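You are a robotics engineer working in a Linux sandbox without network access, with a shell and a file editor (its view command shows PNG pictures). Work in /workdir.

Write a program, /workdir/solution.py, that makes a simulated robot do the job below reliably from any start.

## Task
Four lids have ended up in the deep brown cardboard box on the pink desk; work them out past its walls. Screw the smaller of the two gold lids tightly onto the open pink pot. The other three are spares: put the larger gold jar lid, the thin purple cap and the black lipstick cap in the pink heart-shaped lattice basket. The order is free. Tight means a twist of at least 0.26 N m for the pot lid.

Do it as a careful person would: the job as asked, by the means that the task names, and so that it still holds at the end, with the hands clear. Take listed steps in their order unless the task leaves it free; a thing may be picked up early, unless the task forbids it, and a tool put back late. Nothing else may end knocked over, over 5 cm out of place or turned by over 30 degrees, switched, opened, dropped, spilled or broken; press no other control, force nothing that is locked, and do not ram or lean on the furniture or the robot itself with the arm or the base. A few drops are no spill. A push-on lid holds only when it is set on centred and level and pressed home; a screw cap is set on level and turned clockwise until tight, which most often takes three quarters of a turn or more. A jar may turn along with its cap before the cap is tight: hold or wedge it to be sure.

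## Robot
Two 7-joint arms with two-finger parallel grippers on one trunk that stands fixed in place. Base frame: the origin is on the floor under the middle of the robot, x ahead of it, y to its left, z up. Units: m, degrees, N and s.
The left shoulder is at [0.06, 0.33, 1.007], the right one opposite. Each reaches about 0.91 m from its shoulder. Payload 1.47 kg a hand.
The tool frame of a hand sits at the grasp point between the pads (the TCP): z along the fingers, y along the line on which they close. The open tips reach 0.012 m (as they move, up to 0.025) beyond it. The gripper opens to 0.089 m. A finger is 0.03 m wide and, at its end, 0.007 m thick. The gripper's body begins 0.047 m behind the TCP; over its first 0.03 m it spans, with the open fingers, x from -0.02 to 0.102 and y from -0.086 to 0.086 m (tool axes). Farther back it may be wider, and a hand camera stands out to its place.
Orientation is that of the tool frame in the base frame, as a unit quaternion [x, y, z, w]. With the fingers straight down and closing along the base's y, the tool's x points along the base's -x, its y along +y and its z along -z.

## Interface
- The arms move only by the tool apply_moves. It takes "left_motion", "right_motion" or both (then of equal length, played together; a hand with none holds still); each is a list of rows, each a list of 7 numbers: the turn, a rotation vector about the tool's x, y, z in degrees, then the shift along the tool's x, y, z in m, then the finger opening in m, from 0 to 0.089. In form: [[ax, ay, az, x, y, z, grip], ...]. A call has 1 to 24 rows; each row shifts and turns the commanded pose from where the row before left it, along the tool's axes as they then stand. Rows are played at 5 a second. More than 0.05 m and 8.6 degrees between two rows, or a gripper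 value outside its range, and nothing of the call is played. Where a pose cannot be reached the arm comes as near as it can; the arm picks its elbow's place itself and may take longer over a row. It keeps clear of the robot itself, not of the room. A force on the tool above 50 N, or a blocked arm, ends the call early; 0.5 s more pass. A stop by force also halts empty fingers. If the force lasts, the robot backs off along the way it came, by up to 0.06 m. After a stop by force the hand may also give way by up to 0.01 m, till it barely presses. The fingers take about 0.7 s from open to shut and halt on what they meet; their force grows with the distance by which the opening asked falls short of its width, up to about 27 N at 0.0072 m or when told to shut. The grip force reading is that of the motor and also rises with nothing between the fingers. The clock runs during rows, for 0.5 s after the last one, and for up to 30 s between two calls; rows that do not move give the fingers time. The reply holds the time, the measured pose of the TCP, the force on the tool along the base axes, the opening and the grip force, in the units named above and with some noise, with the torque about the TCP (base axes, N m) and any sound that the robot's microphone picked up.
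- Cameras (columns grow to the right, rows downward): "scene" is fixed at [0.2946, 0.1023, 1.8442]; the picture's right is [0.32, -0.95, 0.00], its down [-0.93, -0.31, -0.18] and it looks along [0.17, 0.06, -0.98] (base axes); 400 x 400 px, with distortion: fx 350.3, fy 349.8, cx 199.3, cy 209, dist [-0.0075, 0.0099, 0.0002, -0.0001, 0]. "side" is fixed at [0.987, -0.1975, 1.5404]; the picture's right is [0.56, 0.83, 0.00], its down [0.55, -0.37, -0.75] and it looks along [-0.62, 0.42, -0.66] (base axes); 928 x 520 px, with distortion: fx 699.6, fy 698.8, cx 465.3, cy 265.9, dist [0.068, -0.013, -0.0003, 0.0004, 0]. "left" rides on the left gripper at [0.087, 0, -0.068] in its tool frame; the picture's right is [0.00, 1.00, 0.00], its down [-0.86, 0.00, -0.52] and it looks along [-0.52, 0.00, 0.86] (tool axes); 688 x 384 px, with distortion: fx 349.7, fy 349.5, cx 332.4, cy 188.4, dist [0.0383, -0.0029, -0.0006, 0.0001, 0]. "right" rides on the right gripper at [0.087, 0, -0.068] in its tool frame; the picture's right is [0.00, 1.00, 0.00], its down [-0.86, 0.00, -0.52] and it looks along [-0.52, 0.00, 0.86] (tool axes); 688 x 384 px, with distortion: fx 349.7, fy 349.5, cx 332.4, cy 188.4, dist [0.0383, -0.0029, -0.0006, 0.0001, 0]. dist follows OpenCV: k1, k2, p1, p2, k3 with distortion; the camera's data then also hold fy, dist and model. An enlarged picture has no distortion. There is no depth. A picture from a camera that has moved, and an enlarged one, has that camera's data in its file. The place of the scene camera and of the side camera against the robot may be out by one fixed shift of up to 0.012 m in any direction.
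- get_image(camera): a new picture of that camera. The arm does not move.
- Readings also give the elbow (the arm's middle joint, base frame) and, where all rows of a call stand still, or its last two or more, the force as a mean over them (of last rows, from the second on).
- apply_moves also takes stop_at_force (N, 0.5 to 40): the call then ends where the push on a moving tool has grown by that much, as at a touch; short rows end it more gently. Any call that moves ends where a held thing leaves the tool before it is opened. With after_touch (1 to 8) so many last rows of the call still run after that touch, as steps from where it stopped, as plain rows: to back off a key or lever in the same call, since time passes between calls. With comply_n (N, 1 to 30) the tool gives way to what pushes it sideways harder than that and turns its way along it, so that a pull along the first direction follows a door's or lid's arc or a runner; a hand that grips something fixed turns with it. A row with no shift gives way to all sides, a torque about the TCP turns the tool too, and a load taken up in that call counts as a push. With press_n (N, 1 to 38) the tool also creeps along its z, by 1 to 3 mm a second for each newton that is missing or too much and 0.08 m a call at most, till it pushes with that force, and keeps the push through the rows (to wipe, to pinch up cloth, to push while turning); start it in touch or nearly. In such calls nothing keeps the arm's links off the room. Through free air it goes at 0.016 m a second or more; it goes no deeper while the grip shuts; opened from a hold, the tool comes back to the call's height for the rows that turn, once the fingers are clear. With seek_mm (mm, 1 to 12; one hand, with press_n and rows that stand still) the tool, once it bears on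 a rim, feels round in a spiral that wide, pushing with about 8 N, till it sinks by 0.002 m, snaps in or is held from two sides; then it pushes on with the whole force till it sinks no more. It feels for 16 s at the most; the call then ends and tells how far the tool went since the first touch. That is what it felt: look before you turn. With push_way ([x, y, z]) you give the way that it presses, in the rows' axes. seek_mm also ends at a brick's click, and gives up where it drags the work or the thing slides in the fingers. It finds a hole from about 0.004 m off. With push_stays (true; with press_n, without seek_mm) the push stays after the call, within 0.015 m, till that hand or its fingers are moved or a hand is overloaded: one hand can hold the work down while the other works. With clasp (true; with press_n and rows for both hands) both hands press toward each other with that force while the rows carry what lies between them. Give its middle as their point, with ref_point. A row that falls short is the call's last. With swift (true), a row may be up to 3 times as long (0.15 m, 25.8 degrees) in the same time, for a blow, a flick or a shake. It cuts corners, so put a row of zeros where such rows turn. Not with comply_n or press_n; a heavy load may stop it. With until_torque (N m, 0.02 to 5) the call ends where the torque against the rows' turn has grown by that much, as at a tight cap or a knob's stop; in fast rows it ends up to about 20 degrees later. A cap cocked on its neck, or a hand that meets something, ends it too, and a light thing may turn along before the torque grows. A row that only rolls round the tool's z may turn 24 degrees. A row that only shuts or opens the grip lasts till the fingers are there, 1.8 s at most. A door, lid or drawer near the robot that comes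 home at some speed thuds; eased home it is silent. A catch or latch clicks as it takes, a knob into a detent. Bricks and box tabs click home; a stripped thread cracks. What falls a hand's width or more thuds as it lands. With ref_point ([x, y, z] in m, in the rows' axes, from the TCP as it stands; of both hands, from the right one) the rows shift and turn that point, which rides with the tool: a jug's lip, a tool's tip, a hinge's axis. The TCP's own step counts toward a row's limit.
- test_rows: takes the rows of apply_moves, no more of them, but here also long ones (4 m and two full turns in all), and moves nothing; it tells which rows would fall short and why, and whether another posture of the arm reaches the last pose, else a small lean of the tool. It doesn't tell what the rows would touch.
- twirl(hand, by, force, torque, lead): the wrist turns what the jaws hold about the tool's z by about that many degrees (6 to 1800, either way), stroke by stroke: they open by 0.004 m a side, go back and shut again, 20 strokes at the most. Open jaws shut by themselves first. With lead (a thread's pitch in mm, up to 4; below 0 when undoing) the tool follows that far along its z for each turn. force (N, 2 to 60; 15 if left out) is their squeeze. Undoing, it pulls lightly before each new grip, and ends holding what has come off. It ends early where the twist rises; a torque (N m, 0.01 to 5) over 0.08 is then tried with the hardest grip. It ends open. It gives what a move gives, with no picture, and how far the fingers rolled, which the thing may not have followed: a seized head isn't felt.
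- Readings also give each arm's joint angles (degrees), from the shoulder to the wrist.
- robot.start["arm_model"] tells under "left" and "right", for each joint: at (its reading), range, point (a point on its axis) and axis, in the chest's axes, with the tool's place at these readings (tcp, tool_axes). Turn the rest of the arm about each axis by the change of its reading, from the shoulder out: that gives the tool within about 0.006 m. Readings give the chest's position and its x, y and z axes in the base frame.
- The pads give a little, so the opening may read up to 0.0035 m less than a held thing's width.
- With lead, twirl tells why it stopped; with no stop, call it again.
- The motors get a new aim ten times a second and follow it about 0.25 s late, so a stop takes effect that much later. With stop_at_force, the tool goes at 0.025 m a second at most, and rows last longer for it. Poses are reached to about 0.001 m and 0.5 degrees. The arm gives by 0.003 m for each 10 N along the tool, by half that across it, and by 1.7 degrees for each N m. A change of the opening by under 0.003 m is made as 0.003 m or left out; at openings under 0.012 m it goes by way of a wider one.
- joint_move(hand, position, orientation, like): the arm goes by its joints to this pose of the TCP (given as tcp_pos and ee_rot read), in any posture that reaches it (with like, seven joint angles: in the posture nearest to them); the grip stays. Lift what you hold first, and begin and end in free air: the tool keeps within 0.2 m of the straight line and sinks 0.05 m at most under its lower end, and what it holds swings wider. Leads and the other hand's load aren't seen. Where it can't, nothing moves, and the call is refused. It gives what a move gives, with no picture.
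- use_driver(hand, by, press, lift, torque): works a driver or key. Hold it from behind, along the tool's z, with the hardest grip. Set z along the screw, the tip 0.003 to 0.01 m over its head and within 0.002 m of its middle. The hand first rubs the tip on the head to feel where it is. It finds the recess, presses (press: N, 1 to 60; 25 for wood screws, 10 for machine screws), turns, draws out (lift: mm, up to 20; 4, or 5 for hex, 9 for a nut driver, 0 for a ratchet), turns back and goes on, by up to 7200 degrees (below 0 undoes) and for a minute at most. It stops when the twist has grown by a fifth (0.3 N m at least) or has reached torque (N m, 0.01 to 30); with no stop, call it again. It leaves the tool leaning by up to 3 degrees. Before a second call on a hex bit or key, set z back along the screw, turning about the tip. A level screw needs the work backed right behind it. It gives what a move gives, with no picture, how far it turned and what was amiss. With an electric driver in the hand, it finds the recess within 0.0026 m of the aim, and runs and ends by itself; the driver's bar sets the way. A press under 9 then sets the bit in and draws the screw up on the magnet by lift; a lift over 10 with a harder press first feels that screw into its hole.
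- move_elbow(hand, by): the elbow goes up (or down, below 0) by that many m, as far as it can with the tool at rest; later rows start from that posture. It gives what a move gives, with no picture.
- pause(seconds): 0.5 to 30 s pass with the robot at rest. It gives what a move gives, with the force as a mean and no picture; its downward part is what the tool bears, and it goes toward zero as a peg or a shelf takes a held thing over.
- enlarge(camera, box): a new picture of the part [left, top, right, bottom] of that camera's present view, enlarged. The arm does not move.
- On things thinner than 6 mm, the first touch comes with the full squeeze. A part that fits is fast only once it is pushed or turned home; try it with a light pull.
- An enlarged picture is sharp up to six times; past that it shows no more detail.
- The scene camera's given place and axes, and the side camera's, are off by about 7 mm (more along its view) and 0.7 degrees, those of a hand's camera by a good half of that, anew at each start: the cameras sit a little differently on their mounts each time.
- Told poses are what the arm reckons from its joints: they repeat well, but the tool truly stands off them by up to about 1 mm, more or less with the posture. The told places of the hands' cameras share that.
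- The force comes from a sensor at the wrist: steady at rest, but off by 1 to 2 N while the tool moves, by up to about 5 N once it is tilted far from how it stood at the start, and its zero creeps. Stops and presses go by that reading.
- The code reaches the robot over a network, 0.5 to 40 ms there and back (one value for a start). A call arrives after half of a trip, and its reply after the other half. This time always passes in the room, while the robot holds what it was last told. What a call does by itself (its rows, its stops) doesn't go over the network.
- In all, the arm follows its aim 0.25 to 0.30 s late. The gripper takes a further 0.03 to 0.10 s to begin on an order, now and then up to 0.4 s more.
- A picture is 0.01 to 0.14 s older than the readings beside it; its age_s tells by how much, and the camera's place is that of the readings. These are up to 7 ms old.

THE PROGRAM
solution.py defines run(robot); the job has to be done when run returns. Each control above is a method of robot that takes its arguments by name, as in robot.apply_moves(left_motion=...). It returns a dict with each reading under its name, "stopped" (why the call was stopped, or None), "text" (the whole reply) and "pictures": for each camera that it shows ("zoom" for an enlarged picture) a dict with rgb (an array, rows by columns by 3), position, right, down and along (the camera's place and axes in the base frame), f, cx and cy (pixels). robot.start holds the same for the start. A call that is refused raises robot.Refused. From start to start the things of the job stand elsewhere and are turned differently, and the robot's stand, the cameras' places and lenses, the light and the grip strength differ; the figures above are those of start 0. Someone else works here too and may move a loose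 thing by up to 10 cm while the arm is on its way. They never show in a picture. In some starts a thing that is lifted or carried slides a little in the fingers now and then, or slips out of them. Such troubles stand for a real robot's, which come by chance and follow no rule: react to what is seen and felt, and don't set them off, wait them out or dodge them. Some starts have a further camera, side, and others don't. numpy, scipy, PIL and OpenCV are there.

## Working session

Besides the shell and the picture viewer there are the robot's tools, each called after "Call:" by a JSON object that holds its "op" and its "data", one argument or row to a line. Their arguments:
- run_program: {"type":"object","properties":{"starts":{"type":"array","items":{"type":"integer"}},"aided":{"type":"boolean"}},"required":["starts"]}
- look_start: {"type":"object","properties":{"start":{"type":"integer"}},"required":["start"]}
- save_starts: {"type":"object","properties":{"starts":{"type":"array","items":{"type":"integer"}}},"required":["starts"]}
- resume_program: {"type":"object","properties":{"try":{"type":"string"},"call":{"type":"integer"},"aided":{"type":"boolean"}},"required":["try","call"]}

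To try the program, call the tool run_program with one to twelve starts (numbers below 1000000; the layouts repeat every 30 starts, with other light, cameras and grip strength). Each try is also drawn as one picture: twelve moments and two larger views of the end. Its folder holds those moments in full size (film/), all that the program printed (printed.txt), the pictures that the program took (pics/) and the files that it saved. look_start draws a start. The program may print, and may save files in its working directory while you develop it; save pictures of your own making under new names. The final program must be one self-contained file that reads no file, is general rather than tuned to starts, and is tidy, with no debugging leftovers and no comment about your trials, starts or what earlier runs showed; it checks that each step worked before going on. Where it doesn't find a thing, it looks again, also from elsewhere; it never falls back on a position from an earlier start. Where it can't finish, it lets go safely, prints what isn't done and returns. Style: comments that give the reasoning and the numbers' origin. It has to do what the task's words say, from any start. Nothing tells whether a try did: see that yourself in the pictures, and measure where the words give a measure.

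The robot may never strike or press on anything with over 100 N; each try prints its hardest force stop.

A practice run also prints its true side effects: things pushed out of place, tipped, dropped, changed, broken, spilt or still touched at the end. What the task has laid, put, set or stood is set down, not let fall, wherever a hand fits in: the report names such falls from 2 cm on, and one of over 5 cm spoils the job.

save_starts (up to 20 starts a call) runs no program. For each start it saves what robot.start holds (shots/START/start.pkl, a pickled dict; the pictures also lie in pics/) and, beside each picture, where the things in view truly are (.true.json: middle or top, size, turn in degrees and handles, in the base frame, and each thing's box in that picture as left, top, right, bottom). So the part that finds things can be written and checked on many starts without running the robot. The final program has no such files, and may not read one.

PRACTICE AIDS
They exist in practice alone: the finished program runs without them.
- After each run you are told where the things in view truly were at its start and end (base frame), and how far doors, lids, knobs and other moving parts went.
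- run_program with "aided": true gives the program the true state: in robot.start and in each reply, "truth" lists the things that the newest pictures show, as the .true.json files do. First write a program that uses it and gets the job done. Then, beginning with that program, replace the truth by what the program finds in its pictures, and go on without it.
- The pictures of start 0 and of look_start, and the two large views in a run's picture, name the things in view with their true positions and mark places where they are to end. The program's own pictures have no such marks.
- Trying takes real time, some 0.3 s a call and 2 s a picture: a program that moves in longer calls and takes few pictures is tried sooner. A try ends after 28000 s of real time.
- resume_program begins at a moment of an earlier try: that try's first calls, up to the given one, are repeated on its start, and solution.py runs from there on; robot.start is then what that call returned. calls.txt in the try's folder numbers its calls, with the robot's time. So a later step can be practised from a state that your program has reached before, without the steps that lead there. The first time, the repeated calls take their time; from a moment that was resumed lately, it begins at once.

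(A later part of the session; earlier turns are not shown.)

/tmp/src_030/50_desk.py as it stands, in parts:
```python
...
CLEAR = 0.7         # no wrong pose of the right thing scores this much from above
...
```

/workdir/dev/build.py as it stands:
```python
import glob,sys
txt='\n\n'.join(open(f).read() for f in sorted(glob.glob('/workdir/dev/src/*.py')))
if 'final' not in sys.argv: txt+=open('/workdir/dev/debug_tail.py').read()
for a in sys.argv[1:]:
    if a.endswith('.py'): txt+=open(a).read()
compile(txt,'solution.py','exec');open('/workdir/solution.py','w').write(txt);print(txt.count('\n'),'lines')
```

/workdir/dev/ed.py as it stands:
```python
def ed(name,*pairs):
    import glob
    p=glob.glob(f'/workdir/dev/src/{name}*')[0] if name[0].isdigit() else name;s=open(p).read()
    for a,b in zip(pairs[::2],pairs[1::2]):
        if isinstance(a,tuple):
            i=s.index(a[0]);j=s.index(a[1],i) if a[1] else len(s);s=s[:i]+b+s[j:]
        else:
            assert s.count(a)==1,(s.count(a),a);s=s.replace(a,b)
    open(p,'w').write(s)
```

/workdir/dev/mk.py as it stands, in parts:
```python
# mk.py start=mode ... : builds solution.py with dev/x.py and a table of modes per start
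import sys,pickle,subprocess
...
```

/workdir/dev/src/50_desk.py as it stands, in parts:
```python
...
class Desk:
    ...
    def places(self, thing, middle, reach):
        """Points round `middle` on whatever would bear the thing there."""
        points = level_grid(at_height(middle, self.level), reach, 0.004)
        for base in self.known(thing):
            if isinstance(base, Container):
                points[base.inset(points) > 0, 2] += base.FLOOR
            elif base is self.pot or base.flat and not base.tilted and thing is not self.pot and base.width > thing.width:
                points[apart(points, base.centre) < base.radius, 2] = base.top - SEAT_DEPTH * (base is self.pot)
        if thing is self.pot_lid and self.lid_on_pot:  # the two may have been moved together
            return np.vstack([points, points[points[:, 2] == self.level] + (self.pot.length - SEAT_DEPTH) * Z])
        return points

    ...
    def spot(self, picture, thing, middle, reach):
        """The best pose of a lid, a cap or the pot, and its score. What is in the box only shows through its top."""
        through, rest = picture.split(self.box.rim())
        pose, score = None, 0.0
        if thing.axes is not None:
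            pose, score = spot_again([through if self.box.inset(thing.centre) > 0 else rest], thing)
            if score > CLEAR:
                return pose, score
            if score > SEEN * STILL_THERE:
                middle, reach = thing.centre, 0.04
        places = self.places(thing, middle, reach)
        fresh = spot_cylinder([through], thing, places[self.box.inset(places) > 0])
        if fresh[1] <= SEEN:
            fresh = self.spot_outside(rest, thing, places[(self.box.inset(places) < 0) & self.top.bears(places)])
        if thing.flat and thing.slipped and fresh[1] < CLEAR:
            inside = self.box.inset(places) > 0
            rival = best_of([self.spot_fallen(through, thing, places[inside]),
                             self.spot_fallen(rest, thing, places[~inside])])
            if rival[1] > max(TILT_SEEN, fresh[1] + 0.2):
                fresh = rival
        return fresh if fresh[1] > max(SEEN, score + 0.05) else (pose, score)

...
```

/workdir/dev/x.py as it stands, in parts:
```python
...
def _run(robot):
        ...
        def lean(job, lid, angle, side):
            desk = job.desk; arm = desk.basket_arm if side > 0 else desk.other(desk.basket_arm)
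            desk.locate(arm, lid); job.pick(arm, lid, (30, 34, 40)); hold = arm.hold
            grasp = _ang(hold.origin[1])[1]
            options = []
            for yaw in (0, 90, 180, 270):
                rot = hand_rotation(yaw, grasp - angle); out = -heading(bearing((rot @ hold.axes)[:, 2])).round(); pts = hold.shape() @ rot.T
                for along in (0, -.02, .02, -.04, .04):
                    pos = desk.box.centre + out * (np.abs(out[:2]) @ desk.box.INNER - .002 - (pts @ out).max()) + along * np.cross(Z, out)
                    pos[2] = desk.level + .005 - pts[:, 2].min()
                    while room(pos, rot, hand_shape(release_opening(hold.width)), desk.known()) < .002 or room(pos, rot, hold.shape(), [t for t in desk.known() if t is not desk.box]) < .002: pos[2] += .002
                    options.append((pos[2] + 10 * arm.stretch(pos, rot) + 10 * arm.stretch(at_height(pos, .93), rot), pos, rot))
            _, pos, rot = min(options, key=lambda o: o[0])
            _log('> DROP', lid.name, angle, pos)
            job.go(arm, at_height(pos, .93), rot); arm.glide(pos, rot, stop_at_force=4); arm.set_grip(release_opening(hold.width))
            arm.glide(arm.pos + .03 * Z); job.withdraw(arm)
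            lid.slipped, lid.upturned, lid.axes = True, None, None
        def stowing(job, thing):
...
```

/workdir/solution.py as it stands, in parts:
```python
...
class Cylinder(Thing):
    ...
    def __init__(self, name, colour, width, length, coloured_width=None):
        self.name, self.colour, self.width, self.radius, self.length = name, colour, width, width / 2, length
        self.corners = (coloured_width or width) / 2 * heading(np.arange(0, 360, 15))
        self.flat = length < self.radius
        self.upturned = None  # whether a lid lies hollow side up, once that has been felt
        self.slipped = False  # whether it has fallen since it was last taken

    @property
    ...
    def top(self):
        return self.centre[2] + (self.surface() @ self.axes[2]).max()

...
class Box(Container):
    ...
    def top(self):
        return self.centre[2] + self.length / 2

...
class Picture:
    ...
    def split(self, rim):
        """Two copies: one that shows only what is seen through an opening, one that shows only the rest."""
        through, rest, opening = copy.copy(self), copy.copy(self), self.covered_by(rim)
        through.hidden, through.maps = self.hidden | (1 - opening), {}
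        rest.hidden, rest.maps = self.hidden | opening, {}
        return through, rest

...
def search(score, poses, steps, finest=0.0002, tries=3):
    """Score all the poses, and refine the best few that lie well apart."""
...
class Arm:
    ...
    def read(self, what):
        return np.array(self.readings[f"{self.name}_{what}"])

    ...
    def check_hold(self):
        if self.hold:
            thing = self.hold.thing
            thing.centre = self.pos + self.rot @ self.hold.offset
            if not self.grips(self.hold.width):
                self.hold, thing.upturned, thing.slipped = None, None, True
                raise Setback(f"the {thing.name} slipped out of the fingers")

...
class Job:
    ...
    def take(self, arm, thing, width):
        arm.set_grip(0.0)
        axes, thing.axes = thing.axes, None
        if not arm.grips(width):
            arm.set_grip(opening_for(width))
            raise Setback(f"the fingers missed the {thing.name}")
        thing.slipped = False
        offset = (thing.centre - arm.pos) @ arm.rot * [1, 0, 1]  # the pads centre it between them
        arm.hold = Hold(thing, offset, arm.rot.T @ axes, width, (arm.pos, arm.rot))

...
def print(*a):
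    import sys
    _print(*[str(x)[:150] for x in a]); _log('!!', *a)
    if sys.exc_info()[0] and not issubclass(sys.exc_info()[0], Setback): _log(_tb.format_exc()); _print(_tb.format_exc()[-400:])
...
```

```bash
cd /workdir; python3 - <<'EOF'
import sys;sys.path.insert(0,'dev')
from ed import ed
ed('15','''        self.slipped = False  # whether it has fallen since it was last taken
''','''        self.may_lean = False  # a lid that has slipped out of the fingers need not come to lie flat
''')
ed('40','''                self.hold, thing.upturned, thing.slipped = None, None, True
''','''                self.hold, thing.upturned, thing.may_lean = None, None, thing.flat
''')
ed('50','''        if thing.flat and thing.slipped and fresh[1] < CLEAR:''','''        if thing.may_lean:''',
'''            if score > CLEAR:
''','''            if score > CLEAR and not thing.may_lean:
''','fresh[1] + 0.2)','fresh[1] + 0.1)',
'''            elif base is self.pot or base.flat and not base.tilted and thing is not self.pot and base.width > thing.width:
''','''            elif base is self.pot or base.flat and not base.tilted and base.width > thing.width > 0:
''' if False else '''            elif thing is not self.pot and (base is self.pot or base.flat and not base.tilted and base.width > thing.width):
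''')
ed('60','thing.slipped = False','thing.may_lean = False')
s=open('dev/x.py').read().replace('lid.slipped','lid.may_lean');open('dev/x.py','w').write(s)
EOF
grep -n "def places" -A14 dev/src/50_desk.py; python3 dev/build.py final; awk 'length>120{print FILENAME": "FNR": "length}' solution.py
```

```text
105:    def places(self, thing, middle, reach):
106-        """Points round `middle` on whatever would bear the thing there."""
107-        points = level_grid(at_height(middle, self.level), reach, 0.004)
108-        for base in self.known(thing):
109-            if isinstance(base, Container):
110-                points[base.inset(points) > 0, 2] += base.FLOOR
111-            elif thing is not self.pot and (base is self.pot or base.flat and not base.tilted and base.width > thing.width):
112-                points[apart(points, base.centre) < base.radius, 2] = base.top - SEAT_DEPTH * (base is self.pot)
113-        if thing is self.pot_lid and self.lid_on_pot:  # the two may have been moved together
114-            return np.vstack([points, points[points[:, 2] == self.level] + (self.pot.length - SEAT_DEPTH) * Z])
115-        return points
116-
117-    def settle(self, thing, axes):
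118-        """Note where a thing that was let go comes to rest: on its end or its side, on what lies under it."""
119-        upright = thing.flat or abs(axes[2, 2]) > 0.7
1901 lines
solution.py: 1285: 124
```

```bash
cd /workdir; python3 - <<'EOF'
import sys;sys.path.insert(0,'dev')
from ed import ed
ed('50','''            elif thing is not self.pot and (base is self.pot or base.flat and not base.tilted and base.width > thing.width):
''','''            elif base.tilted or thing is self.pot:
                continue
            elif base is self.pot or base.flat and base.radius > thing.radius:
''')
ed('60','''        """Draw a thing off the walls with the shut fingertips on its top. That also tells which way up a lid lies."""
''','''        """Draw a thing off the walls with the shut fingertips on its top. That lays a tilted lid flat, and it
        tells which way up a flat one lies."""
''')
EOF
python3 dev/build.py final; awk 'length>120{print FILENAME": "FNR": "length}' solution.py; python3 -m pyflakes solution.py 2>&1 | head; python3 - <<'EOF'
import re,ast,collections
s=open('/workdir/solution.py').read()
t=ast.parse(s)
names=set()
for n in ast.walk(t):
    if isinstance(n,(ast.FunctionDef,ast.ClassDef)): names.add(n.name)
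    if isinstance(n,ast.Name) and isinstance(n.ctx,ast.Store): names.add(n.id)
    if isinstance(n,ast.Attribute) and isinstance(n.ctx,ast.Store): names.add(n.attr)
    if isinstance(n,ast.alias): names.add((n.asname or n.name).split('.')[0])
print([n for n in names if len(re.findall(r'\b'+n+r'\b',s))<2])
print([l.strip() for l in s.split('\n') if re.search(r'\b(start \d|trial|run \d|earlier run|truth|debug|practice|open\()',l)])
EOF
cp solution.py dev/final_a.py
```

```text
1904 lines
python3.13: No module named pyflakes
[]
['trial = self.rows([pose for leg in legs for pose in blend(*leg, 1.0, 60.0)])', 'if self.robot.test_rows(**{self.name + "_motion": trial}).get(self.name + " hand would fall short"):']
```

Call:
{"op": "run_program", "data": {
  "starts": [93,94,95,96,97,98,99,100,101,102,103,104]
}}

```text
start 93: the program ran to its end; ended at 449 s after 260 calls; force stops 0; side effects: none; picture: runs/044_start93/film.png
truly, at the start (base frame, m): rose balm pot middle [0.367, 0.03, 0.797], turned -108.0 degrees; jar lid middle [0.545, 0.07, 0.786], turned -90.0 degrees; lattice basket top [0.613, 0.387, 0.779], turned -90.0 degrees; lipstick cap middle [0.485, 0.02, 0.8], turned -90.0 degrees; marker cap middle [0.475, 0.08, 0.808], turned -90.0 degrees; open mailing box middle [0.52, 0.02, 0.82], turned -90.0 degrees; pot lid middle [0.55, -0.04, 0.786], turned -90.0 degrees; finger ring middle [0.429, 0.252, 0.798], turned -79.0 degrees; gold hair clip middle [0.345, 0.232, 0.78], turned -2.0 degrees; finger ring middle [0.427, 0.282, 0.798], turned -84.0 degrees; finger ring middle [0.427, 0.313, 0.798], turned -93.0 degrees; finger ring middle [0.472, 0.257, 0.798], turned -82.0 degrees; finger ring middle [0.468, 0.284, 0.798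], turned -81.0 degrees; finger ring middle [0.427, 0.344, 0.798], turned -94.0 degrees; finger ring middle [0.469, 0.314, 0.798], turned -80.0 degrees; finger ring middle [0.425, 0.371, 0.798], turned -78.0 degrees
truly, at the end (base frame, m): rose balm pot middle [0.371, 0.031, 0.797], turned -115.0 degrees; jar lid middle [0.612, 0.402, 0.786], turned 61.0 degrees; lattice basket top [0.612, 0.388, 0.779], turned -90.0 degrees; lipstick cap middle [0.634, 0.351, 0.8], turned 66.0 degrees; marker cap middle [0.604, 0.349, 0.808], turned 93.0 degrees; finger ring middle [0.427, 0.344, 0.798], turned -94.0 degrees; finger ring middle [0.427, 0.313, 0.798], turned -93.0 degrees; finger ring middle [0.425, 0.371, 0.798], turned -78.0 degrees; finger ring middle [0.427, 0.282, 0.798], turned -84.0 degrees; finger ring middle [0.421, 0.402, 0.798], turned -88.0 degrees; finger ring middle [0.429, 0.252, 0.798], turned -79.0 degrees; finger ring middle [0.463, 0.347, 0.798], turned -79.0 degrees; finger ring middle [0.462, 0.372, 0.798], turned -92.0 degrees; finger ring middle [0.469, 0.314, 0.798], turned -80.0 degrees; finger ring middle [0.468, 0.284, 0.798], turned -81.0 degrees; ring tray middle [0.446, 0.329, 0.791], turned -87.0 degrees
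truly, parts that move: card terminal ok key slides from 0 (shut) to 3 (open) mm: -0 at the start, -0 to -0 on the way, -0 at the end; calculator seven key slides from 0 (shut) to 3 (open) mm: -0 at the start, -0 to -0 on the way, -0 at the end; calculator clear key slides from 0 (shut) to 3 (open) mm: -0 at the start, -0 to -0 on the way, -0 at the end; calculator one key slides from 0 (shut) to 3 (open) mm: -0 at the start, -0 to -0 on the way, -0 at the end; calculator four key slides from 0 (shut) to 3 (open) mm: -0 at the start, -0 to -0 on the way, -0 at the end; calculator zero key slides from 0 (shut) to 3 (open) mm: -0 at the start, -0 to -0 on the way, -0 at the end; calculator two key slides from 0 (shut) to 3 (open) mm: -0 at the start, -0 to -0 on the way, -0 at the end; calculator five key slides from 0 (shut) to 3 (open) mm: -0 at the start, -0 to -0 on the way, -0 at the end
the pot lid is screwed on with a twist of 0.38 N m

start 94: the program ran to its end; ended at 450 s after 256 calls; force stops 0; side effects: none; picture: runs/044_start94/film.png
truly, at the start (base frame, m): rose balm pot middle [0.363, 0.025, 0.797], turned -162.0 degrees; jar lid middle [0.545, 0.07, 0.786], turned -90.0 degrees; lattice basket top [0.613, 0.387, 0.779], turned -90.0 degrees; lipstick cap middle [0.485, 0.02, 0.8], turned -90.0 degrees; marker cap middle [0.475, 0.08, 0.808], turned -90.0 degrees; finger ring middle [0.429, 0.251, 0.798], turned -79.0 degrees; gold hair clip middle [0.345, 0.232, 0.78], turned -2.0 degrees; finger ring middle [0.427, 0.282, 0.798], turned -84.0 degrees; finger ring middle [0.472, 0.257, 0.798], turned -82.0 degrees; finger ring middle [0.427, 0.313, 0.798], turned -93.0 degrees; finger ring middle [0.468, 0.284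, 0.798], turned -81.0 degrees; finger ring middle [0.427, 0.344, 0.798], turned -94.0 degrees; finger ring middle [0.469, 0.314, 0.798], turned -80.0 degrees; ring tray middle [0.446, 0.329, 0.791], turned -87.0 degrees; finger ring middle [0.425, 0.371, 0.798], turned -78.0 degrees; finger ring middle [0.464, 0.347, 0.798], turned -79.0 degrees
truly, at the end (base frame, m): rose balm pot middle [0.367, 0.027, 0.797], turned -175.0 degrees; jar lid middle [0.611, 0.405, 0.786], turned 53.0 degrees; lattice basket top [0.612, 0.387, 0.779], turned -90.0 degrees; lipstick cap middle [0.631, 0.349, 0.8], turned 103.0 degrees; marker cap middle [0.601, 0.353, 0.808], turned 68.0 degrees; finger ring middle [0.427, 0.344, 0.798], turned -94.0 degrees; finger ring middle [0.427, 0.313, 0.798], turned -93.0 degrees; finger ring middle [0.425, 0.371, 0.798], turned -78.0 degrees; finger ring middle [0.427, 0.282, 0.798], turned -84.0 degrees; finger ring middle [0.421, 0.402, 0.798], turned -88.0 degrees; finger ring middle [0.429, 0.251, 0.798], turned -79.0 degrees; finger ring middle [0.464, 0.347, 0.798], turned -79.0 degrees; finger ring middle [0.462, 0.372, 0.798], turned -92.0 degrees; finger ring middle [0.469, 0.314, 0.798], turned -80.0 degrees; finger ring middle [0.468, 0.284, 0.798], turned -81.0 degrees; finger ring middle [0.463, 0.404, 0.798], turned -86.0 degrees
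truly, parts that move: card terminal ok key slides from 0 (shut) to 3 (open) mm: -0 at the start, -0 to -0 on the way, -0 at the end; calculator seven key slides from 0 (shut) to 3 (open) mm: -0 at the start, -0 to -0 on the way, -0 at the end; calculator clear key slides from 0 (shut) to 3 (open) mm: -0 at the start, -0 to -0 on the way, -0 at the end; calculator one key slides from 0 (shut) to 3 (open) mm: -0 at the start, -0 to -0 on the way, -0 at the end; calculator four key slides from 0 (shut) to 3 (open) mm: -0 at the start, -0 to -0 on the way, -0 at the end; calculator zero key slides from 0 (shut) to 3 (open) mm: -0 at the start, -0 to -0 on the way, -0 at the end; calculator two key slides from 0 (shut) to 3 (open) mm: -0 at the start, -0 to -0 on the way, -0 at the end; calculator five key slides from 0 (shut) to 3 (open) mm: -0 at the start, -0 to -0 on the way, -0 at the end
the pot lid is screwed on with a twist of 0.43 N m

start 95: the program ran to its end; ended at 452 s after 253 calls; force stops 0; side effects: none; picture: runs/044_start95/film.png
truly, at the start (base frame, m): rose balm pot middle [0.466, 0.038, 0.797], turned -59.0 degrees; jar lid middle [0.645, -0.03, 0.786], turned -90.0 degrees; lattice basket top [0.713, 0.287, 0.779], turned -90.0 degrees; lipstick cap middle [0.585, -0.08, 0.8], turned -90.0 degrees; marker cap middle [0.575, -0.02, 0.808], turned -90.0 degrees; gold hair clip middle [0.445, 0.132, 0.78], turned -2.0 degrees; finger ring middle [0.529, 0.151, 0.798], turned -79.0 degrees; finger ring middle [0.527, 0.182, 0.798], turned -84.0 degrees; finger ring middle [0.527, 0.213, 0.798], turned -93.0 degrees; finger ring middle [0.527, 0.244, 0.798], turned -94.0 degrees; finger ring middle [0.525, 0.271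, 0.798], turned -78.0 degrees; finger ring middle [0.568, 0.184, 0.798], turned -81.0 degrees; finger ring middle [0.572, 0.157, 0.798], turned -82.0 degrees; finger ring middle [0.569, 0.214, 0.798], turned -80.0 degrees; ring tray middle [0.546, 0.229, 0.791], turned -87.0 degrees; finger ring middle [0.521, 0.301, 0.798], turned -88.0 degrees
truly, at the end (base frame, m): rose balm pot middle [0.468, 0.04, 0.797], turned -62.0 degrees; jar lid middle [0.701, 0.298, 0.786], turned 65.0 degrees; lattice basket top [0.701, 0.286, 0.779], turned -91.0 degrees; lipstick cap middle [0.692, 0.318, 0.814], turned 89.0 degrees; marker cap middle [0.677, 0.248, 0.809], turned 63.0 degrees; finger ring middle [0.521, 0.301, 0.798], turned -88.0 degrees; finger ring middle [0.525, 0.271, 0.798], turned -78.0 degrees; finger ring middle [0.527, 0.244, 0.798], turned -94.0 degrees
truly, parts that move: pink desk upper left drawer slides from 0 (shut) to 220 (open) mm: 0 at the start, 0 to 0 on the way, 0 at the end; calculator clear key slides from 0 (shut) to 3 (open) mm: -0 at the start, -0 to -0 on the way, -0 at the end; calculator one key slides from 0 (shut) to 3 (open) mm: -0 at the start, -0 to -0 on the way, -0 at the end; calculator four key slides from 0 (shut) to 3 (open) mm: -0 at the start, -0 to -0 on the way, -0 at the end; calculator seven key slides from 0 (shut) to 3 (open) mm: -0 at the start, -0 to -0 on the way, -0 at the end; calculator zero key slides from 0 (shut) to 3 (open) mm: -0 at the start, -0 to -0 on the way, -0 at the end; calculator two key slides from 0 (shut) to 3 (open) mm: -0 at the start, -0 to -0 on the way, -0 at the end; calculator five key slides from 0 (shut) to 3 (open) mm: -0 at the start, -0 to -0 on the way, -0 at the end
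the pot lid is screwed on with a twist of 0.39 N m

start 96: the program ran to its end; ended at 443 s after 257 calls; force stops 0; side effects: none; picture: runs/044_start96/film.png
truly, at the start (base frame, m): rose balm pot middle [0.413, -0.103, 0.797], turned -87.0 degrees; jar lid middle [0.595, -0.03, 0.786], turned -90.0 degrees; lattice basket top [0.663, 0.287, 0.779], turned -90.0 degrees; lipstick cap middle [0.535, -0.08, 0.8], turned -90.0 degrees; marker cap middle [0.525, -0.02, 0.808], turned -90.0 degrees; finger ring middle [0.479, 0.152, 0.798], turned -79.0 degrees; gold hair clip middle [0.395, 0.132, 0.78], turned -2.0 degrees; finger ring middle [0.477, 0.182, 0.798], turned -84.0 degrees; finger ring middle [0.477, 0.213, 0.798], turned -93.0 degrees; finger ring middle [0.522, 0.157, 0.798], turned -82.0 degrees; finger ring middle [0.518, 0.184, 0.798], turned -81.0 degrees; finger ring middle [0.477, 0.244, 0.798], turned -94.0 degrees; finger ring middle [0.519, 0.214, 0.798], turned -80.0 degrees; pot lid middle [0.6, -0.14, 0.786], turned -90.0 degrees; finger ring middle [0.475, 0.271, 0.798], turned -78.0 degrees; ring tray middle [0.496, 0.229, 0.791], turned -87.0 degrees
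truly, at the end (base frame, m): rose balm pot middle [0.415, -0.102, 0.797], turned -91.0 degrees; jar lid middle [0.664, 0.304, 0.786], turned 66.0 degrees; lattice basket top [0.663, 0.287, 0.779], turned -90.0 degrees; lipstick cap middle [0.682, 0.25, 0.8], turned 86.0 degrees; marker cap middle [0.652, 0.255, 0.808], turned 87.0 degrees; finger ring middle [0.471, 0.302, 0.798], turned -88.0 degrees; finger ring middle [0.475, 0.271, 0.798], turned -78.0 degrees; finger ring middle [0.477, 0.244, 0.798], turned -94.0 degrees; finger ring middle [0.513, 0.305, 0.798], turned -86.0 degrees; finger ring middle [0.477, 0.213, 0.798], turned -93.0 degrees; finger ring middle [0.512, 0.272, 0.798], turned -92.0 degrees; finger ring middle [0.513, 0.247, 0.798], turned -79.0 degrees; pot lid middle [0.415, -0.102, 0.817], turned -53.0 degrees; finger ring middle [0.477, 0.182, 0.798], turned -84.0 degrees
truly, parts that move: pink desk upper left drawer slides from 0 (shut) to 220 (open) mm: 0 at the start, 0 to 0 on the way, 0 at the end; card terminal ok key slides from 0 (shut) to 3 (open) mm: -0 at the start, -0 to -0 on the way, -0 at the end; calculator clear key slides from 0 (shut) to 3 (open) mm: -0 at the start, -0 to -0 on the way, -0 at the end; calculator one key slides from 0 (shut) to 3 (open) mm: -0 at the start, -0 to -0 on the way, -0 at the end; calculator four key slides from 0 (shut) to 3 (open) mm: -0 at the start, -0 to -0 on the way, -0 at the end; calculator seven key slides from 0 (shut) to 3 (open) mm: -0 at the start, -0 to -0 on the way, -0 at the end; calculator zero key slides from 0 (shut) to 3 (open) mm: -0 at the start, -0 to -0 on the way, -0 at the end; calculator two key slides from 0 (shut) to 3 (open) mm: -0 at the start, -0 to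 -0 on the way, -0 at the end
the pot lid is screwed on with a twist of 0.45 N m

start 97: the program ran to its end; ended at 434 s after 249 calls; force stops 0; side effects: none; picture: runs/044_start97/film.png
truly, at the start (base frame, m): rose balm pot middle [0.41, 0.152, 0.797], turned -96.0 degrees; jar lid middle [0.595, 0.07, 0.786], turned -90.0 degrees; lattice basket top [0.663, 0.387, 0.779], turned -90.0 degrees; lipstick cap middle [0.535, 0.02, 0.8], turned -90.0 degrees; marker cap middle [0.525, 0.08, 0.808], turned -90.0 degrees; gold hair clip middle [0.395, 0.232, 0.78], turned -2.0 degrees; open mailing box middle [0.57, 0.02, 0.82], turned -90.0 degrees; finger ring middle [0.479, 0.251, 0.798], turned -79.0 degrees; finger ring middle [0.477, 0.282, 0.798], turned -84.0 degrees; finger ring middle [0.477, 0.313, 0.798], turned -93.0 degrees; finger ring middle [0.477, 0.344, 0.798], turned -94.0 degrees; pot lid middle [0.6, -0.04, 0.786], turned -90.0 degrees; finger ring middle [0.475, 0.371, 0.798], turned -78.0 degrees; finger ring middle [0.518, 0.284, 0.798], turned -81.0 degrees; finger ring middle [0.522, 0.257, 0.798], turned -82.0 degrees; finger ring middle [0.519, 0.314, 0.798], turned -80.0 degrees
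truly, at the end (base frame, m): rose balm pot middle [0.415, 0.156, 0.797], turned -107.0 degrees; jar lid middle [0.662, 0.402, 0.786], turned 58.0 degrees; lattice basket top [0.662, 0.387, 0.779], turned -90.0 degrees; lipstick cap middle [0.682, 0.349, 0.8], turned 77.0 degrees; marker cap middle [0.651, 0.352, 0.808], turned 86.0 degrees; pot lid middle [0.415, 0.156, 0.817], turned 61.0 degrees; finger ring middle [0.477, 0.344, 0.798], turned -94.0 degrees; finger ring middle [0.477, 0.313, 0.798], turned -93.0 degrees; finger ring middle [0.475, 0.371, 0.798], turned -78.0 degrees; finger ring middle [0.477, 0.282, 0.798], turned -84.0 degrees; finger ring middle [0.471, 0.402, 0.798], turned -88.0 degrees; finger ring middle [0.479, 0.251, 0.798], turned -79.0 degrees; gold hair clip middle [0.395, 0.232, 0.78], turned -2.0 degrees; finger ring middle [0.514, 0.347, 0.798], turned -79.0 degrees; finger ring middle [0.512, 0.372, 0.798], turned -92.0 degrees; finger ring middle [0.519, 0.314, 0.798], turned -80.0 degrees
truly, parts that move: card terminal ok key slides from 0 (shut) to 3 (open) mm: -0 at the start, -0 to -0 on the way, -0 at the end; calculator seven key slides from 0 (shut) to 3 (open) mm: -0 at the start, -0 to -0 on the way, -0 at the end; calculator clear key slides from 0 (shut) to 3 (open) mm: -0 at the start, -0 to -0 on the way, -0 at the end; calculator one key slides from 0 (shut) to 3 (open) mm: -0 at the start, -0 to -0 on the way, -0 at the end; calculator four key slides from 0 (shut) to 3 (open) mm: -0 at the start, -0 to -0 on the way, -0 at the end; calculator zero key slides from 0 (shut) to 3 (open) mm: -0 at the start, -0 to -0 on the way, -0 at the end; calculator two key slides from 0 (shut) to 3 (open) mm: -0 at the start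, -0 to -0 on the way, -0 at the end; calculator five key slides from 0 (shut) to 3 (open) mm: -0 at the start, -0 to -0 on the way, -0 at the end
the pot lid is screwed on with a twist of 0.42 N m

start 98: the program ran to its end; ended at 557 s after 298 calls; force stops 0; side effects: none; picture: runs/044_start98/film.png
truly, at the start (base frame, m): rose balm pot middle [0.445, -0.074, 0.797], turned -56.0 degrees; jar lid middle [0.645, -0.03, 0.786], turned -90.0 degrees; lattice basket top [0.713, 0.287, 0.779], turned -90.0 degrees; lipstick cap middle [0.585, -0.08, 0.8], turned -90.0 degrees; marker cap middle [0.575, -0.02, 0.808], turned -90.0 degrees; gold hair clip middle [0.445, 0.132, 0.78], turned -2.0 degrees; finger ring middle [0.529, 0.151, 0.798], turned -79.0 degrees; finger ring middle [0.527, 0.182, 0.798], turned -84.0 degrees; finger ring middle [0.527, 0.213, 0.798], turned -93.0 degrees; finger ring middle [0.527, 0.244, 0.798], turned -94.0 degrees; finger ring middle [0.572, 0.157, 0.798], turned -82.0 degrees; finger ring middle [0.568, 0.184, 0.798], turned -81.0 degrees; finger ring middle [0.525, 0.271, 0.798], turned -78.0 degrees; finger ring middle [0.569, 0.214, 0.798], turned -80.0 degrees; ring tray middle [0.546, 0.229, 0.791], turned -87.0 degrees; finger ring middle [0.564, 0.247, 0.798], turned -79.0 degrees
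truly, at the end (base frame, m): rose balm pot middle [0.458, -0.057, 0.797], turned -46.0 degrees; jar lid middle [0.71, 0.281, 0.786], turned -117.0 degrees; lattice basket top [0.711, 0.287, 0.779], turned -91.0 degrees; lipstick cap middle [0.707, 0.263, 0.803], turned 63.0 degrees; marker cap middle [0.7, 0.329, 0.808], turned 105.0 degrees; finger ring middle [0.521, 0.301, 0.798], turned -88.0 degrees; finger ring middle [0.525, 0.271, 0.798], turned -78.0 degrees; finger ring middle [0.527, 0.244, 0.798], turned -94.0 degrees
truly, parts that move: calculator seven key slides from 0 (shut) to 3 (open) mm: -0 at the start, -0 to -0 on the way, -0 at the end; calculator clear key slides from 0 (shut) to 3 (open) mm: -0 at the start, -0 to -0 on the way, -0 at the end; calculator one key slides from 0 (shut) to 3 (open) mm: -0 at the start, -0 to -0 on the way, -0 at the end; calculator four key slides from 0 (shut) to 3 (open) mm: -0 at the start, -0 to -0 on the way, -0 at the end; calculator zero key slides from 0 (shut) to 3 (open) mm: -0 at the start, -0 to -0 on the way, -0 at the end; calculator two key slides from 0 (shut) to 3 (open) mm: -0 at the start, -0 to -0 on the way, -0 at the end; calculator five key slides from 0 (shut) to 3 (open) mm: -0 at the start, -0 to -0 on the way, -0 at the end; calculator eight key slides from 0 (shut) to 3 (open) mm: -0 at the start, -0 to -0 on the way, -0 at the end
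put the jar lid in the basket: the jar lid slipped out of the fingers
put the jar lid in the basket: the jar lid slipped out of the fingers
put the jar lid in the basket: the jar lid slipped out of the fingers
screw the lid onto the pot: the pot lid slipped out of the fingers
the pot lid is screwed on with a twist of 0.38 N m

start 99: the program ran to its end; ended at 460 s after 267 calls; force stops 0; side effects: none; picture: runs/044_start99/film.png
truly, at the start (base frame, m): rose balm pot middle [0.376, -0.036, 0.797], turned 148.0 degrees; jar lid middle [0.545, 0.07, 0.786], turned -90.0 degrees; lattice basket top [0.613, 0.387, 0.779], turned -90.0 degrees; lipstick cap middle [0.485, 0.02, 0.8], turned -90.0 degrees; marker cap middle [0.475, 0.08, 0.808], turned -90.0 degrees; open mailing box middle [0.52, 0.02, 0.82], turned -90.0 degrees; pot lid middle [0.55, -0.04, 0.786], turned -90.0 degrees; finger ring middle [0.429, 0.252, 0.798], turned -79.0 degrees; gold hair clip middle [0.345, 0.232, 0.78], turned -2.0 degrees; finger ring middle [0.427, 0.282, 0.798], turned -84.0 degrees; finger ring middle [0.427, 0.313, 0.798], turned -93.0 degrees; finger ring middle [0.472, 0.257, 0.798], turned -82.0 degrees; finger ring middle [0.468, 0.284, 0.798], turned -81.0 degrees; finger ring middle [0.427, 0.344, 0.798], turned -94.0 degrees; finger ring middle [0.469, 0.314, 0.798], turned -80.0 degrees; finger ring middle [0.425, 0.371, 0.798], turned -78.0 degrees
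truly, at the end (base frame, m): rose balm pot middle [0.378, -0.037, 0.797], turned 143.0 degrees; jar lid middle [0.611, 0.401, 0.786], turned 51.0 degrees; lattice basket top [0.613, 0.387, 0.779], turned -90.0 degrees; lipstick cap middle [0.63, 0.348, 0.8], turned 100.0 degrees; marker cap middle [0.601, 0.349, 0.808], turned 85.0 degrees; finger ring middle [0.427, 0.313, 0.798], turned -93.0 degrees; finger ring middle [0.427, 0.344, 0.798], turned -94.0 degrees; finger ring middle [0.425, 0.371, 0.798], turned -78.0 degrees; finger ring middle [0.427, 0.282, 0.798], turned -84.0 degrees; finger ring middle [0.421, 0.402, 0.798], turned -88.0 degrees; finger ring middle [0.429, 0.252, 0.798], turned -79.0 degrees; finger ring middle [0.463, 0.347, 0.798], turned -79.0 degrees; finger ring middle [0.462, 0.372, 0.798], turned -92.0 degrees; finger ring middle [0.469, 0.314, 0.798], turned -80.0 degrees; finger ring middle [0.468, 0.284, 0.798], turned -81.0 degrees; ring tray middle [0.446, 0.329, 0.791], turned -87.0 degrees
truly, parts that move: pink desk upper left drawer slides from 0 (shut) to 220 (open) mm: 0 at the start, 0 to 0 on the way, 0 at the end; card terminal ok key slides from 0 (shut) to 3 (open) mm: -0 at the start, -0 to -0 on the way, -0 at the end; calculator clear key slides from 0 (shut) to 3 (open) mm: -0 at the start, -0 to -0 on the way, -0 at the end; calculator one key slides from 0 (shut) to 3 (open) mm: -0 at the start, -0 to -0 on the way, -0 at the end; calculator four key slides from 0 (shut) to 3 (open) mm: -0 at the start, -0 to -0 on the way, -0 at the end; calculator seven key slides from 0 (shut) to 3 (open) mm: -0 at the start, -0 to -0 on the way, -0 at the end; calculator zero key slides from 0 (shut) to 3 (open) mm: -0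 at the start, -0 to -0 on the way, -0 at the end; calculator two key slides from 0 (shut) to 3 (open) mm: -0 at the start, -0 to -0 on the way, -0 at the end
the pot lid is screwed on with a twist of 0.47 N m

start 100: the program ran to its end; ended at 900 s after 559 calls; force stops 0; side effects: none; picture: runs/044_start100/film.png
truly, at the start (base frame, m): rose balm pot middle [0.552, -0.189, 0.797], turned 122.0 degrees; jar lid middle [0.745, -0.13, 0.786], turned -90.0 degrees; lattice basket top [0.813, 0.187, 0.779], turned -90.0 degrees; lipstick cap middle [0.685, -0.18, 0.8], turned -90.0 degrees; marker cap middle [0.675, -0.12, 0.808], turned -90.0 degrees; gold hair clip middle [0.545, 0.032, 0.78], turned -2.0 degrees; finger ring middle [0.627, 0.082, 0.798], turned -84.0 degrees; finger ring middle [0.629, 0.052, 0.798], turned -79.0 degrees; finger ring middle [0.627, 0.113, 0.798], turned -93.0 degrees
truly, at the end (base frame, m): rose balm pot middle [0.554, -0.192, 0.797], turned 116.0 degrees; jar lid middle [0.811, 0.2, 0.786], turned 68.0 degrees; lattice basket top [0.813, 0.187, 0.779], turned -90.0 degrees; lipstick cap middle [0.835, 0.137, 0.79], turned 16.0 degrees; marker cap middle [0.824, 0.226, 0.822], turned 164.0 degrees; pot lid middle [0.554, -0.192, 0.817], turned 107.0 degrees; gold hair clip middle [0.545, 0.032, 0.78], turned -2.0 degrees; finger ring middle [0.629, 0.052, 0.798], turned -79.0 degrees; finger ring middle [0.627, 0.082, 0.798], turned -84.0 degrees; open mailing box middle [0.72, -0.18, 0.82], turned -90.0 degrees; finger ring middle [0.672, 0.057, 0.798], turned -82.0 degrees; finger ring middle [0.627, 0.113, 0.798], turned -93.0 degrees; finger ring middle [0.668, 0.084, 0.798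], turned -81.0 degrees; finger ring middle [0.627, 0.144, 0.798], turned -94.0 degrees; finger ring middle [0.669, 0.114, 0.798], turned -80.0 degrees; ring tray middle [0.646, 0.129, 0.791], turned -87.0 degrees
truly, parts that move: card terminal ok key slides from 0 (shut) to 3 (open) mm: -0 at the start, -0 to -0 on the way, -0 at the end; calculator clear key slides from 0 (shut) to 3 (open) mm: -0 at the start, -0 to -0 on the way, -0 at the end; calculator one key slides from 0 (shut) to 3 (open) mm: -0 at the start, -0 to -0 on the way, -0 at the end; calculator four key slides from 0 (shut) to 3 (open) mm: -0 at the start, -0 to -0 on the way, -0 at the end; calculator seven key slides from 0 (shut) to 3 (open) mm: -0 at the start, -0 to -0 on the way, -0 at the end; calculator zero key slides from 0 (shut) to 3 (open) mm: -0 at the start, -0 to -0 on the way, -0 at the end; calculator two key slides from 0 (shut) to 3 (open) mm: -0 at the start, -0 to -0 on the way, -0 at the end; calculator five key slides from 0 (shut) to 3 (open) mm: -0 at the start, -0 to -0 on the way, -0 at the end
screw the lid onto the pot: stopped in row 4 (left hand): the arm was blocked (forearm on something outside); the commanded pose is now the measured one
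screw the lid onto the pot: stopped in row 4 (left hand): the arm was blocked (forearm on something outside); the commanded pose is now the measured one
screw the lid onto the pot: stopped in row 4 (left hand): the arm was blocked (forearm on something outside); the commanded pose is now the measured one
screw the lid onto the pot: stopped in row 4 (left hand): the arm was blocked; the commanded pose is now the measured one
screw the lid onto the pot: stopped in row 4 (left hand): the arm was blocked (forearm on something outside); the commanded pose is now the measured one
screw the lid onto the pot: stopped in row 4 (left hand): the arm was blocked (forearm on something outside); the commanded pose is now the measured one
screw the lid onto the pot: stopped in row 3 (left hand): the arm was blocked (forearm on something outside); the commanded pose is now the measured one
screw the lid onto the pot: stopped in row 3 (left hand): the arm was blocked (forearm on something outside); the commanded pose is now the measured one
NOT DONE: screw the lid onto the pot

start 101: the program ran to its end; ended at 434 s after 251 calls; force stops 0; side effects: none; picture: runs/044_start101/film.png
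truly, at the start (base frame, m): rose balm pot middle [0.35, 0.038, 0.797], turned 158.0 degrees; jar lid middle [0.545, 0.07, 0.786], turned -90.0 degrees; lattice basket top [0.613, 0.387, 0.779], turned -90.0 degrees; lipstick cap middle [0.485, 0.02, 0.8], turned -90.0 degrees; marker cap middle [0.475, 0.08, 0.808], turned -90.0 degrees; finger ring middle [0.427, 0.282, 0.798], turned -84.0 degrees; finger ring middle [0.429, 0.252, 0.798], turned -79.0 degrees; finger ring middle [0.427, 0.313, 0.798], turned -93.0 degrees; finger ring middle [0.468, 0.284, 0.798], turned -81.0 degrees; finger ring middle [0.427, 0.344, 0.798], turned -94.0 degrees; finger ring middle [0.472, 0.257, 0.798], turned -82.0 degrees; finger ring middle [0.469, 0.314, 0.798], turned -80.0 degrees; gold hair clip middle [0.345, 0.232, 0.78], turned -2.0 degrees; finger ring middle [0.425, 0.371, 0.798], turned -78.0 degrees; finger ring middle [0.463, 0.347, 0.798], turned -79.0 degrees; ring tray middle [0.446, 0.329, 0.791], turned -87.0 degrees
truly, at the end (base frame, m): rose balm pot middle [0.352, 0.039, 0.797], turned 155.0 degrees; jar lid middle [0.61, 0.404, 0.786], turned 47.0 degrees; lattice basket top [0.611, 0.388, 0.779], turned -90.0 degrees; lipstick cap middle [0.636, 0.351, 0.8], turned 58.0 degrees; marker cap middle [0.603, 0.354, 0.808], turned 71.0 degrees; finger ring middle [0.427, 0.344, 0.798], turned -94.0 degrees; finger ring middle [0.427, 0.313, 0.798], turned -93.0 degrees; finger ring middle [0.425, 0.371, 0.798], turned -78.0 degrees; finger ring middle [0.427, 0.282, 0.798], turned -84.0 degrees; finger ring middle [0.421, 0.402, 0.798], turned -88.0 degrees; finger ring middle [0.429, 0.252, 0.798], turned -79.0 degrees; finger ring middle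 [0.463, 0.347, 0.798], turned -79.0 degrees; finger ring middle [0.462, 0.372, 0.798], turned -92.0 degrees; finger ring middle [0.469, 0.314, 0.798], turned -80.0 degrees; finger ring middle [0.468, 0.284, 0.798], turned -81.0 degrees; ring tray middle [0.446, 0.329, 0.791], turned -87.0 degrees
truly, parts that move: card terminal ok key slides from 0 (shut) to 3 (open) mm: -0 at the start, -0 to -0 on the way, -0 at the end; calculator seven key slides from 0 (shut) to 3 (open) mm: -0 at the start, -0 to -0 on the way, -0 at the end; calculator four key slides from 0 (shut) to 3 (open) mm: -0 at the start, -0 to -0 on the way, -0 at the end; calculator clear key slides from 0 (shut) to 3 (open) mm: -0 at the start, -0 to -0 on the way, -0 at the end; calculator one key slides from 0 (shut) to 3 (open) mm: -0 at the start, -0 to -0 on the way, -0 at the end; calculator zero key slides from 0 (shut) to 3 (open) mm: -0 at the start, -0 to -0 on the way, -0 at the end; calculator two key slides from 0 (shut) to 3 (open) mm: -0 at the start, -0 to -0 on the way, -0 at the end; calculator five key slides from 0 (shut) to 3 (open) mm: -0 at the start, -0 to -0 on the way, -0 at the end
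the pot lid is screwed on with a twist of 0.41 N m

start 102: the program ran to its end; ended at 463 s after 263 calls; force stops 0; side effects: none; picture: runs/044_start102/film.png
truly, at the start (base frame, m): rose balm pot middle [0.426, -0.037, 0.797], turned 2.0 degrees; jar lid middle [0.595, 0.07, 0.786], turned -90.0 degrees; lattice basket top [0.663, 0.387, 0.779], turned -90.0 degrees; lipstick cap middle [0.535, 0.02, 0.8], turned -90.0 degrees; marker cap middle [0.525, 0.08, 0.808], turned -90.0 degrees; gold hair clip middle [0.395, 0.232, 0.78], turned -2.0 degrees; finger ring middle [0.479, 0.251, 0.798], turned -79.0 degrees; finger ring middle [0.477, 0.282, 0.798], turned -84.0 degrees; finger ring middle [0.477, 0.313, 0.798], turned -93.0 degrees; finger ring middle [0.522, 0.257, 0.798], turned -82.0 degrees; finger ring middle [0.518, 0.284, 0.798], turned -81.0 degrees; open mailing box middle [0.57, 0.02, 0.82], turned -90.0 degrees; finger ring middle [0.477, 0.344, 0.798], turned -94.0 degrees; finger ring middle [0.519, 0.314, 0.798], turned -80.0 degrees; pot lid middle [0.6, -0.04, 0.786], turned -90.0 degrees; ring tray middle [0.496, 0.329, 0.791], turned -87.0 degrees
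truly, at the end (base frame, m): rose balm pot middle [0.428, -0.036, 0.797], turned -2.0 degrees; jar lid middle [0.662, 0.404, 0.786], turned 64.0 degrees; lattice basket top [0.663, 0.387, 0.779], turned -90.0 degrees; lipstick cap middle [0.686, 0.351, 0.8], turned 73.0 degrees; marker cap middle [0.654, 0.355, 0.808], turned 60.0 degrees; finger ring middle [0.477, 0.344, 0.798], turned -94.0 degrees; finger ring middle [0.477, 0.313, 0.798], turned -93.0 degrees; finger ring middle [0.475, 0.371, 0.798], turned -78.0 degrees; finger ring middle [0.477, 0.282, 0.798], turned -84.0 degrees; finger ring middle [0.471, 0.402, 0.798], turned -88.0 degrees; finger ring middle [0.479, 0.251, 0.798], turned -79.0 degrees; gold hair clip middle [0.395, 0.232, 0.78], turned -2.0 degrees; finger ring middle [0.514, 0.347, 0.798], turned -79.0 degrees; finger ring middle [0.512, 0.372, 0.798], turned -92.0 degrees; finger ring middle [0.519, 0.314, 0.798], turned -80.0 degrees; finger ring middle [0.518, 0.284, 0.798], turned -81.0 degrees
truly, parts that move: pink desk upper left drawer slides from 0 (shut) to 220 (open) mm: 0 at the start, 0 to 0 on the way, 0 at the end; card terminal ok key slides from 0 (shut) to 3 (open) mm: -0 at the start, -0 to -0 on the way, -0 at the end; calculator seven key slides from 0 (shut) to 3 (open) mm: -0 at the start, -0 to -0 on the way, -0 at the end; calculator four key slides from 0 (shut) to 3 (open) mm: -0 at the start, -0 to -0 on the way, -0 at the end; calculator clear key slides from 0 (shut) to 3 (open) mm: -0 at the start, -0 to -0 on the way, -0 at the end; calculator one key slides from 0 (shut) to 3 (open) mm: -0 at the start, -0 to -0 on the way, -0 at the end; calculator zero key slides from 0 (shut) to 3 (open) mm: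 -0 at the start, -0 to -0 on the way, -0 at the end; calculator two key slides from 0 (shut) to 3 (open) mm: -0 at the start, -0 to -0 on the way, -0 at the end
the pot lid is screwed on with a twist of 0.40 N m

start 103: the program ran to its end; ended at 510 s after 289 calls; force stops 0; side effects: none; picture: runs/044_start103/film.png
truly, at the start (base frame, m): rose balm pot middle [0.42, 0.105, 0.797], turned -72.0 degrees; jar lid middle [0.595, 0.02, 0.786], turned -90.0 degrees; lattice basket top [0.663, 0.337, 0.779], turned -90.0 degrees; lipstick cap middle [0.535, -0.03, 0.8], turned -90.0 degrees; marker cap middle [0.525, 0.03, 0.808], turned -90.0 degrees; gold hair clip middle [0.395, 0.182, 0.78], turned -2.0 degrees; finger ring middle [0.479, 0.201, 0.798], turned -79.0 degrees; finger ring middle [0.477, 0.232, 0.798], turned -84.0 degrees; finger ring middle [0.477, 0.263, 0.798], turned -93.0 degrees; finger ring middle [0.477, 0.294, 0.798], turned -94.0 degrees; finger ring middle [0.475, 0.321, 0.798], turned -78.0 degrees; finger ring middle [0.518, 0.234, 0.798], turned -81.0 degrees; finger ring middle [0.522, 0.207, 0.798], turned -82.0 degrees; finger ring middle [0.519, 0.264, 0.798], turned -80.0 degrees; ring tray middle [0.496, 0.279, 0.791], turned -87.0 degrees; finger ring middle [0.471, 0.352, 0.798], turned -88.0 degrees
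truly, at the end (base frame, m): rose balm pot middle [0.436, 0.084, 0.797], turned -82.0 degrees; jar lid middle [0.662, 0.339, 0.786], turned 75.0 degrees; lattice basket top [0.661, 0.339, 0.779], turned -90.0 degrees; lipstick cap middle [0.655, 0.315, 0.814], turned 80.0 degrees; marker cap middle [0.643, 0.388, 0.808], turned 82.0 degrees; finger ring middle [0.471, 0.352, 0.798], turned -88.0 degrees; finger ring middle [0.475, 0.321, 0.798], turned -78.0 degrees; finger ring middle [0.477, 0.294, 0.798], turned -94.0 degrees; finger ring middle [0.477, 0.263, 0.798], turned -93.0 degrees; finger ring middle [0.477, 0.232, 0.798], turned -84.0 degrees; finger ring middle [0.512, 0.322, 0.798], turned -92.0 degrees; finger ring middle [0.513, 0.354, 0.798], turned -86.0 degrees; finger ring middle [0.514, 0.297, 0.798], turned -79.0 degrees; finger ring middle [0.479, 0.201, 0.798], turned -79.0 degrees; ring tray middle [0.496, 0.279, 0.791], turned -87.0 degrees; finger ring middle [0.519, 0.264, 0.798], turned -80.0 degrees
truly, parts that move: card terminal ok key slides from 0 (shut) to 3 (open) mm: -0 at the start, -0 to -0 on the way, -0 at the end; calculator seven key slides from 0 (shut) to 3 (open) mm: -0 at the start, -0 to -0 on the way, -0 at the end; calculator clear key slides from 0 (shut) to 3 (open) mm: -0 at the start, -0 to -0 on the way, -0 at the end; calculator one key slides from 0 (shut) to 3 (open) mm: -0 at the start, -0 to -0 on the way, -0 at the end; calculator four key slides from 0 (shut) to 3 (open) mm: -0 at the start, -0 to -0 on the way, -0 at the end; calculator zero key slides from 0 (shut) to 3 (open) mm: -0 at the start, -0 to -0 on the way, -0 at the end; calculator two key slides from 0 (shut) to 3 (open) mm: -0 at the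 start, -0 to -0 on the way, -0 at the end; calculator five key slides from 0 (shut) to 3 (open) mm: -0 at the start, -0 to -0 on the way, -0 at the end
screw the lid onto the pot: the pot lid slipped out of the fingers
the pot lid is screwed on with a twist of 0.40 N m

start 104: the program ran to its end; ended at 454 s after 262 calls; force stops 0; side effects: none; picture: runs/044_start104/film.png
truly, at the start (base frame, m): rose balm pot middle [0.473, 0.029, 0.797], turned 26.0 degrees; jar lid middle [0.645, 0.07, 0.786], turned -90.0 degrees; lattice basket top [0.713, 0.387, 0.779], turned -90.0 degrees; lipstick cap middle [0.585, 0.02, 0.8], turned -90.0 degrees; marker cap middle [0.575, 0.08, 0.808], turned -90.0 degrees; gold hair clip middle [0.445, 0.232, 0.78], turned -2.0 degrees; finger ring middle [0.529, 0.251, 0.798], turned -79.0 degrees; finger ring middle [0.527, 0.282, 0.798], turned -84.0 degrees; finger ring middle [0.527, 0.313, 0.798], turned -93.0 degrees; finger ring middle [0.572, 0.257, 0.798], turned -82.0 degrees; finger ring middle [0.527, 0.344, 0.798], turned -94.0 degrees; finger ring middle [0.568, 0.284, 0.798], turned -81.0 degrees; finger ring middle [0.569, 0.314, 0.798], turned -80.0 degrees; finger ring middle [0.525, 0.371, 0.798], turned -78.0 degrees; ring tray middle [0.546, 0.329, 0.791], turned -87.0 degrees; finger ring middle [0.564, 0.347, 0.798], turned -79.0 degrees
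truly, at the end (base frame, m): rose balm pot middle [0.474, 0.03, 0.797], turned 23.0 degrees; jar lid middle [0.712, 0.402, 0.786], turned 59.0 degrees; lattice basket top [0.712, 0.387, 0.779], turned -90.0 degrees; lipstick cap middle [0.726, 0.349, 0.8], turned 97.0 degrees; marker cap middle [0.7, 0.351, 0.808], turned 81.0 degrees; gold hair clip middle [0.445, 0.232, 0.78], turned -2.0 degrees; finger ring middle [0.527, 0.344, 0.798], turned -94.0 degrees; finger ring middle [0.527, 0.313, 0.798], turned -93.0 degrees; finger ring middle [0.525, 0.371, 0.798], turned -78.0 degrees; finger ring middle [0.527, 0.282, 0.798], turned -84.0 degrees; finger ring middle [0.521, 0.401, 0.798], turned -88.0 degrees; finger ring middle [0.529, 0.251, 0.798], turned -79.0 degrees
truly, parts that move: pink desk upper left drawer slides from 0 (shut) to 220 (open) mm: 0 at the start, 0 to 0 on the way, 0 at the end; card terminal ok key slides from 0 (shut) to 3 (open) mm: -0 at the start, -0 to -0 on the way, -0 at the end; calculator seven key slides from 0 (shut) to 3 (open) mm: -0 at the start, -0 to -0 on the way, -0 at the end; calculator clear key slides from 0 (shut) to 3 (open) mm: -0 at the start, -0 to -0 on the way, -0 at the end; calculator one key slides from 0 (shut) to 3 (open) mm: -0 at the start, -0 to -0 on the way, -0 at the end; calculator four key slides from 0 (shut) to 3 (open) mm: -0 at the start, -0 to -0 on the way, -0 at the end; calculator zero key slides from 0 (shut) to 3 (open) mm: -0 at the start, -0 to -0 on the way, -0 at the end; calculator two key slides from 0 (shut) to 3 (open) mm: -0 at the start, -0 to -0 on the way, -0 at the end
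the pot lid is screwed on with a twist of 0.40 N m
```

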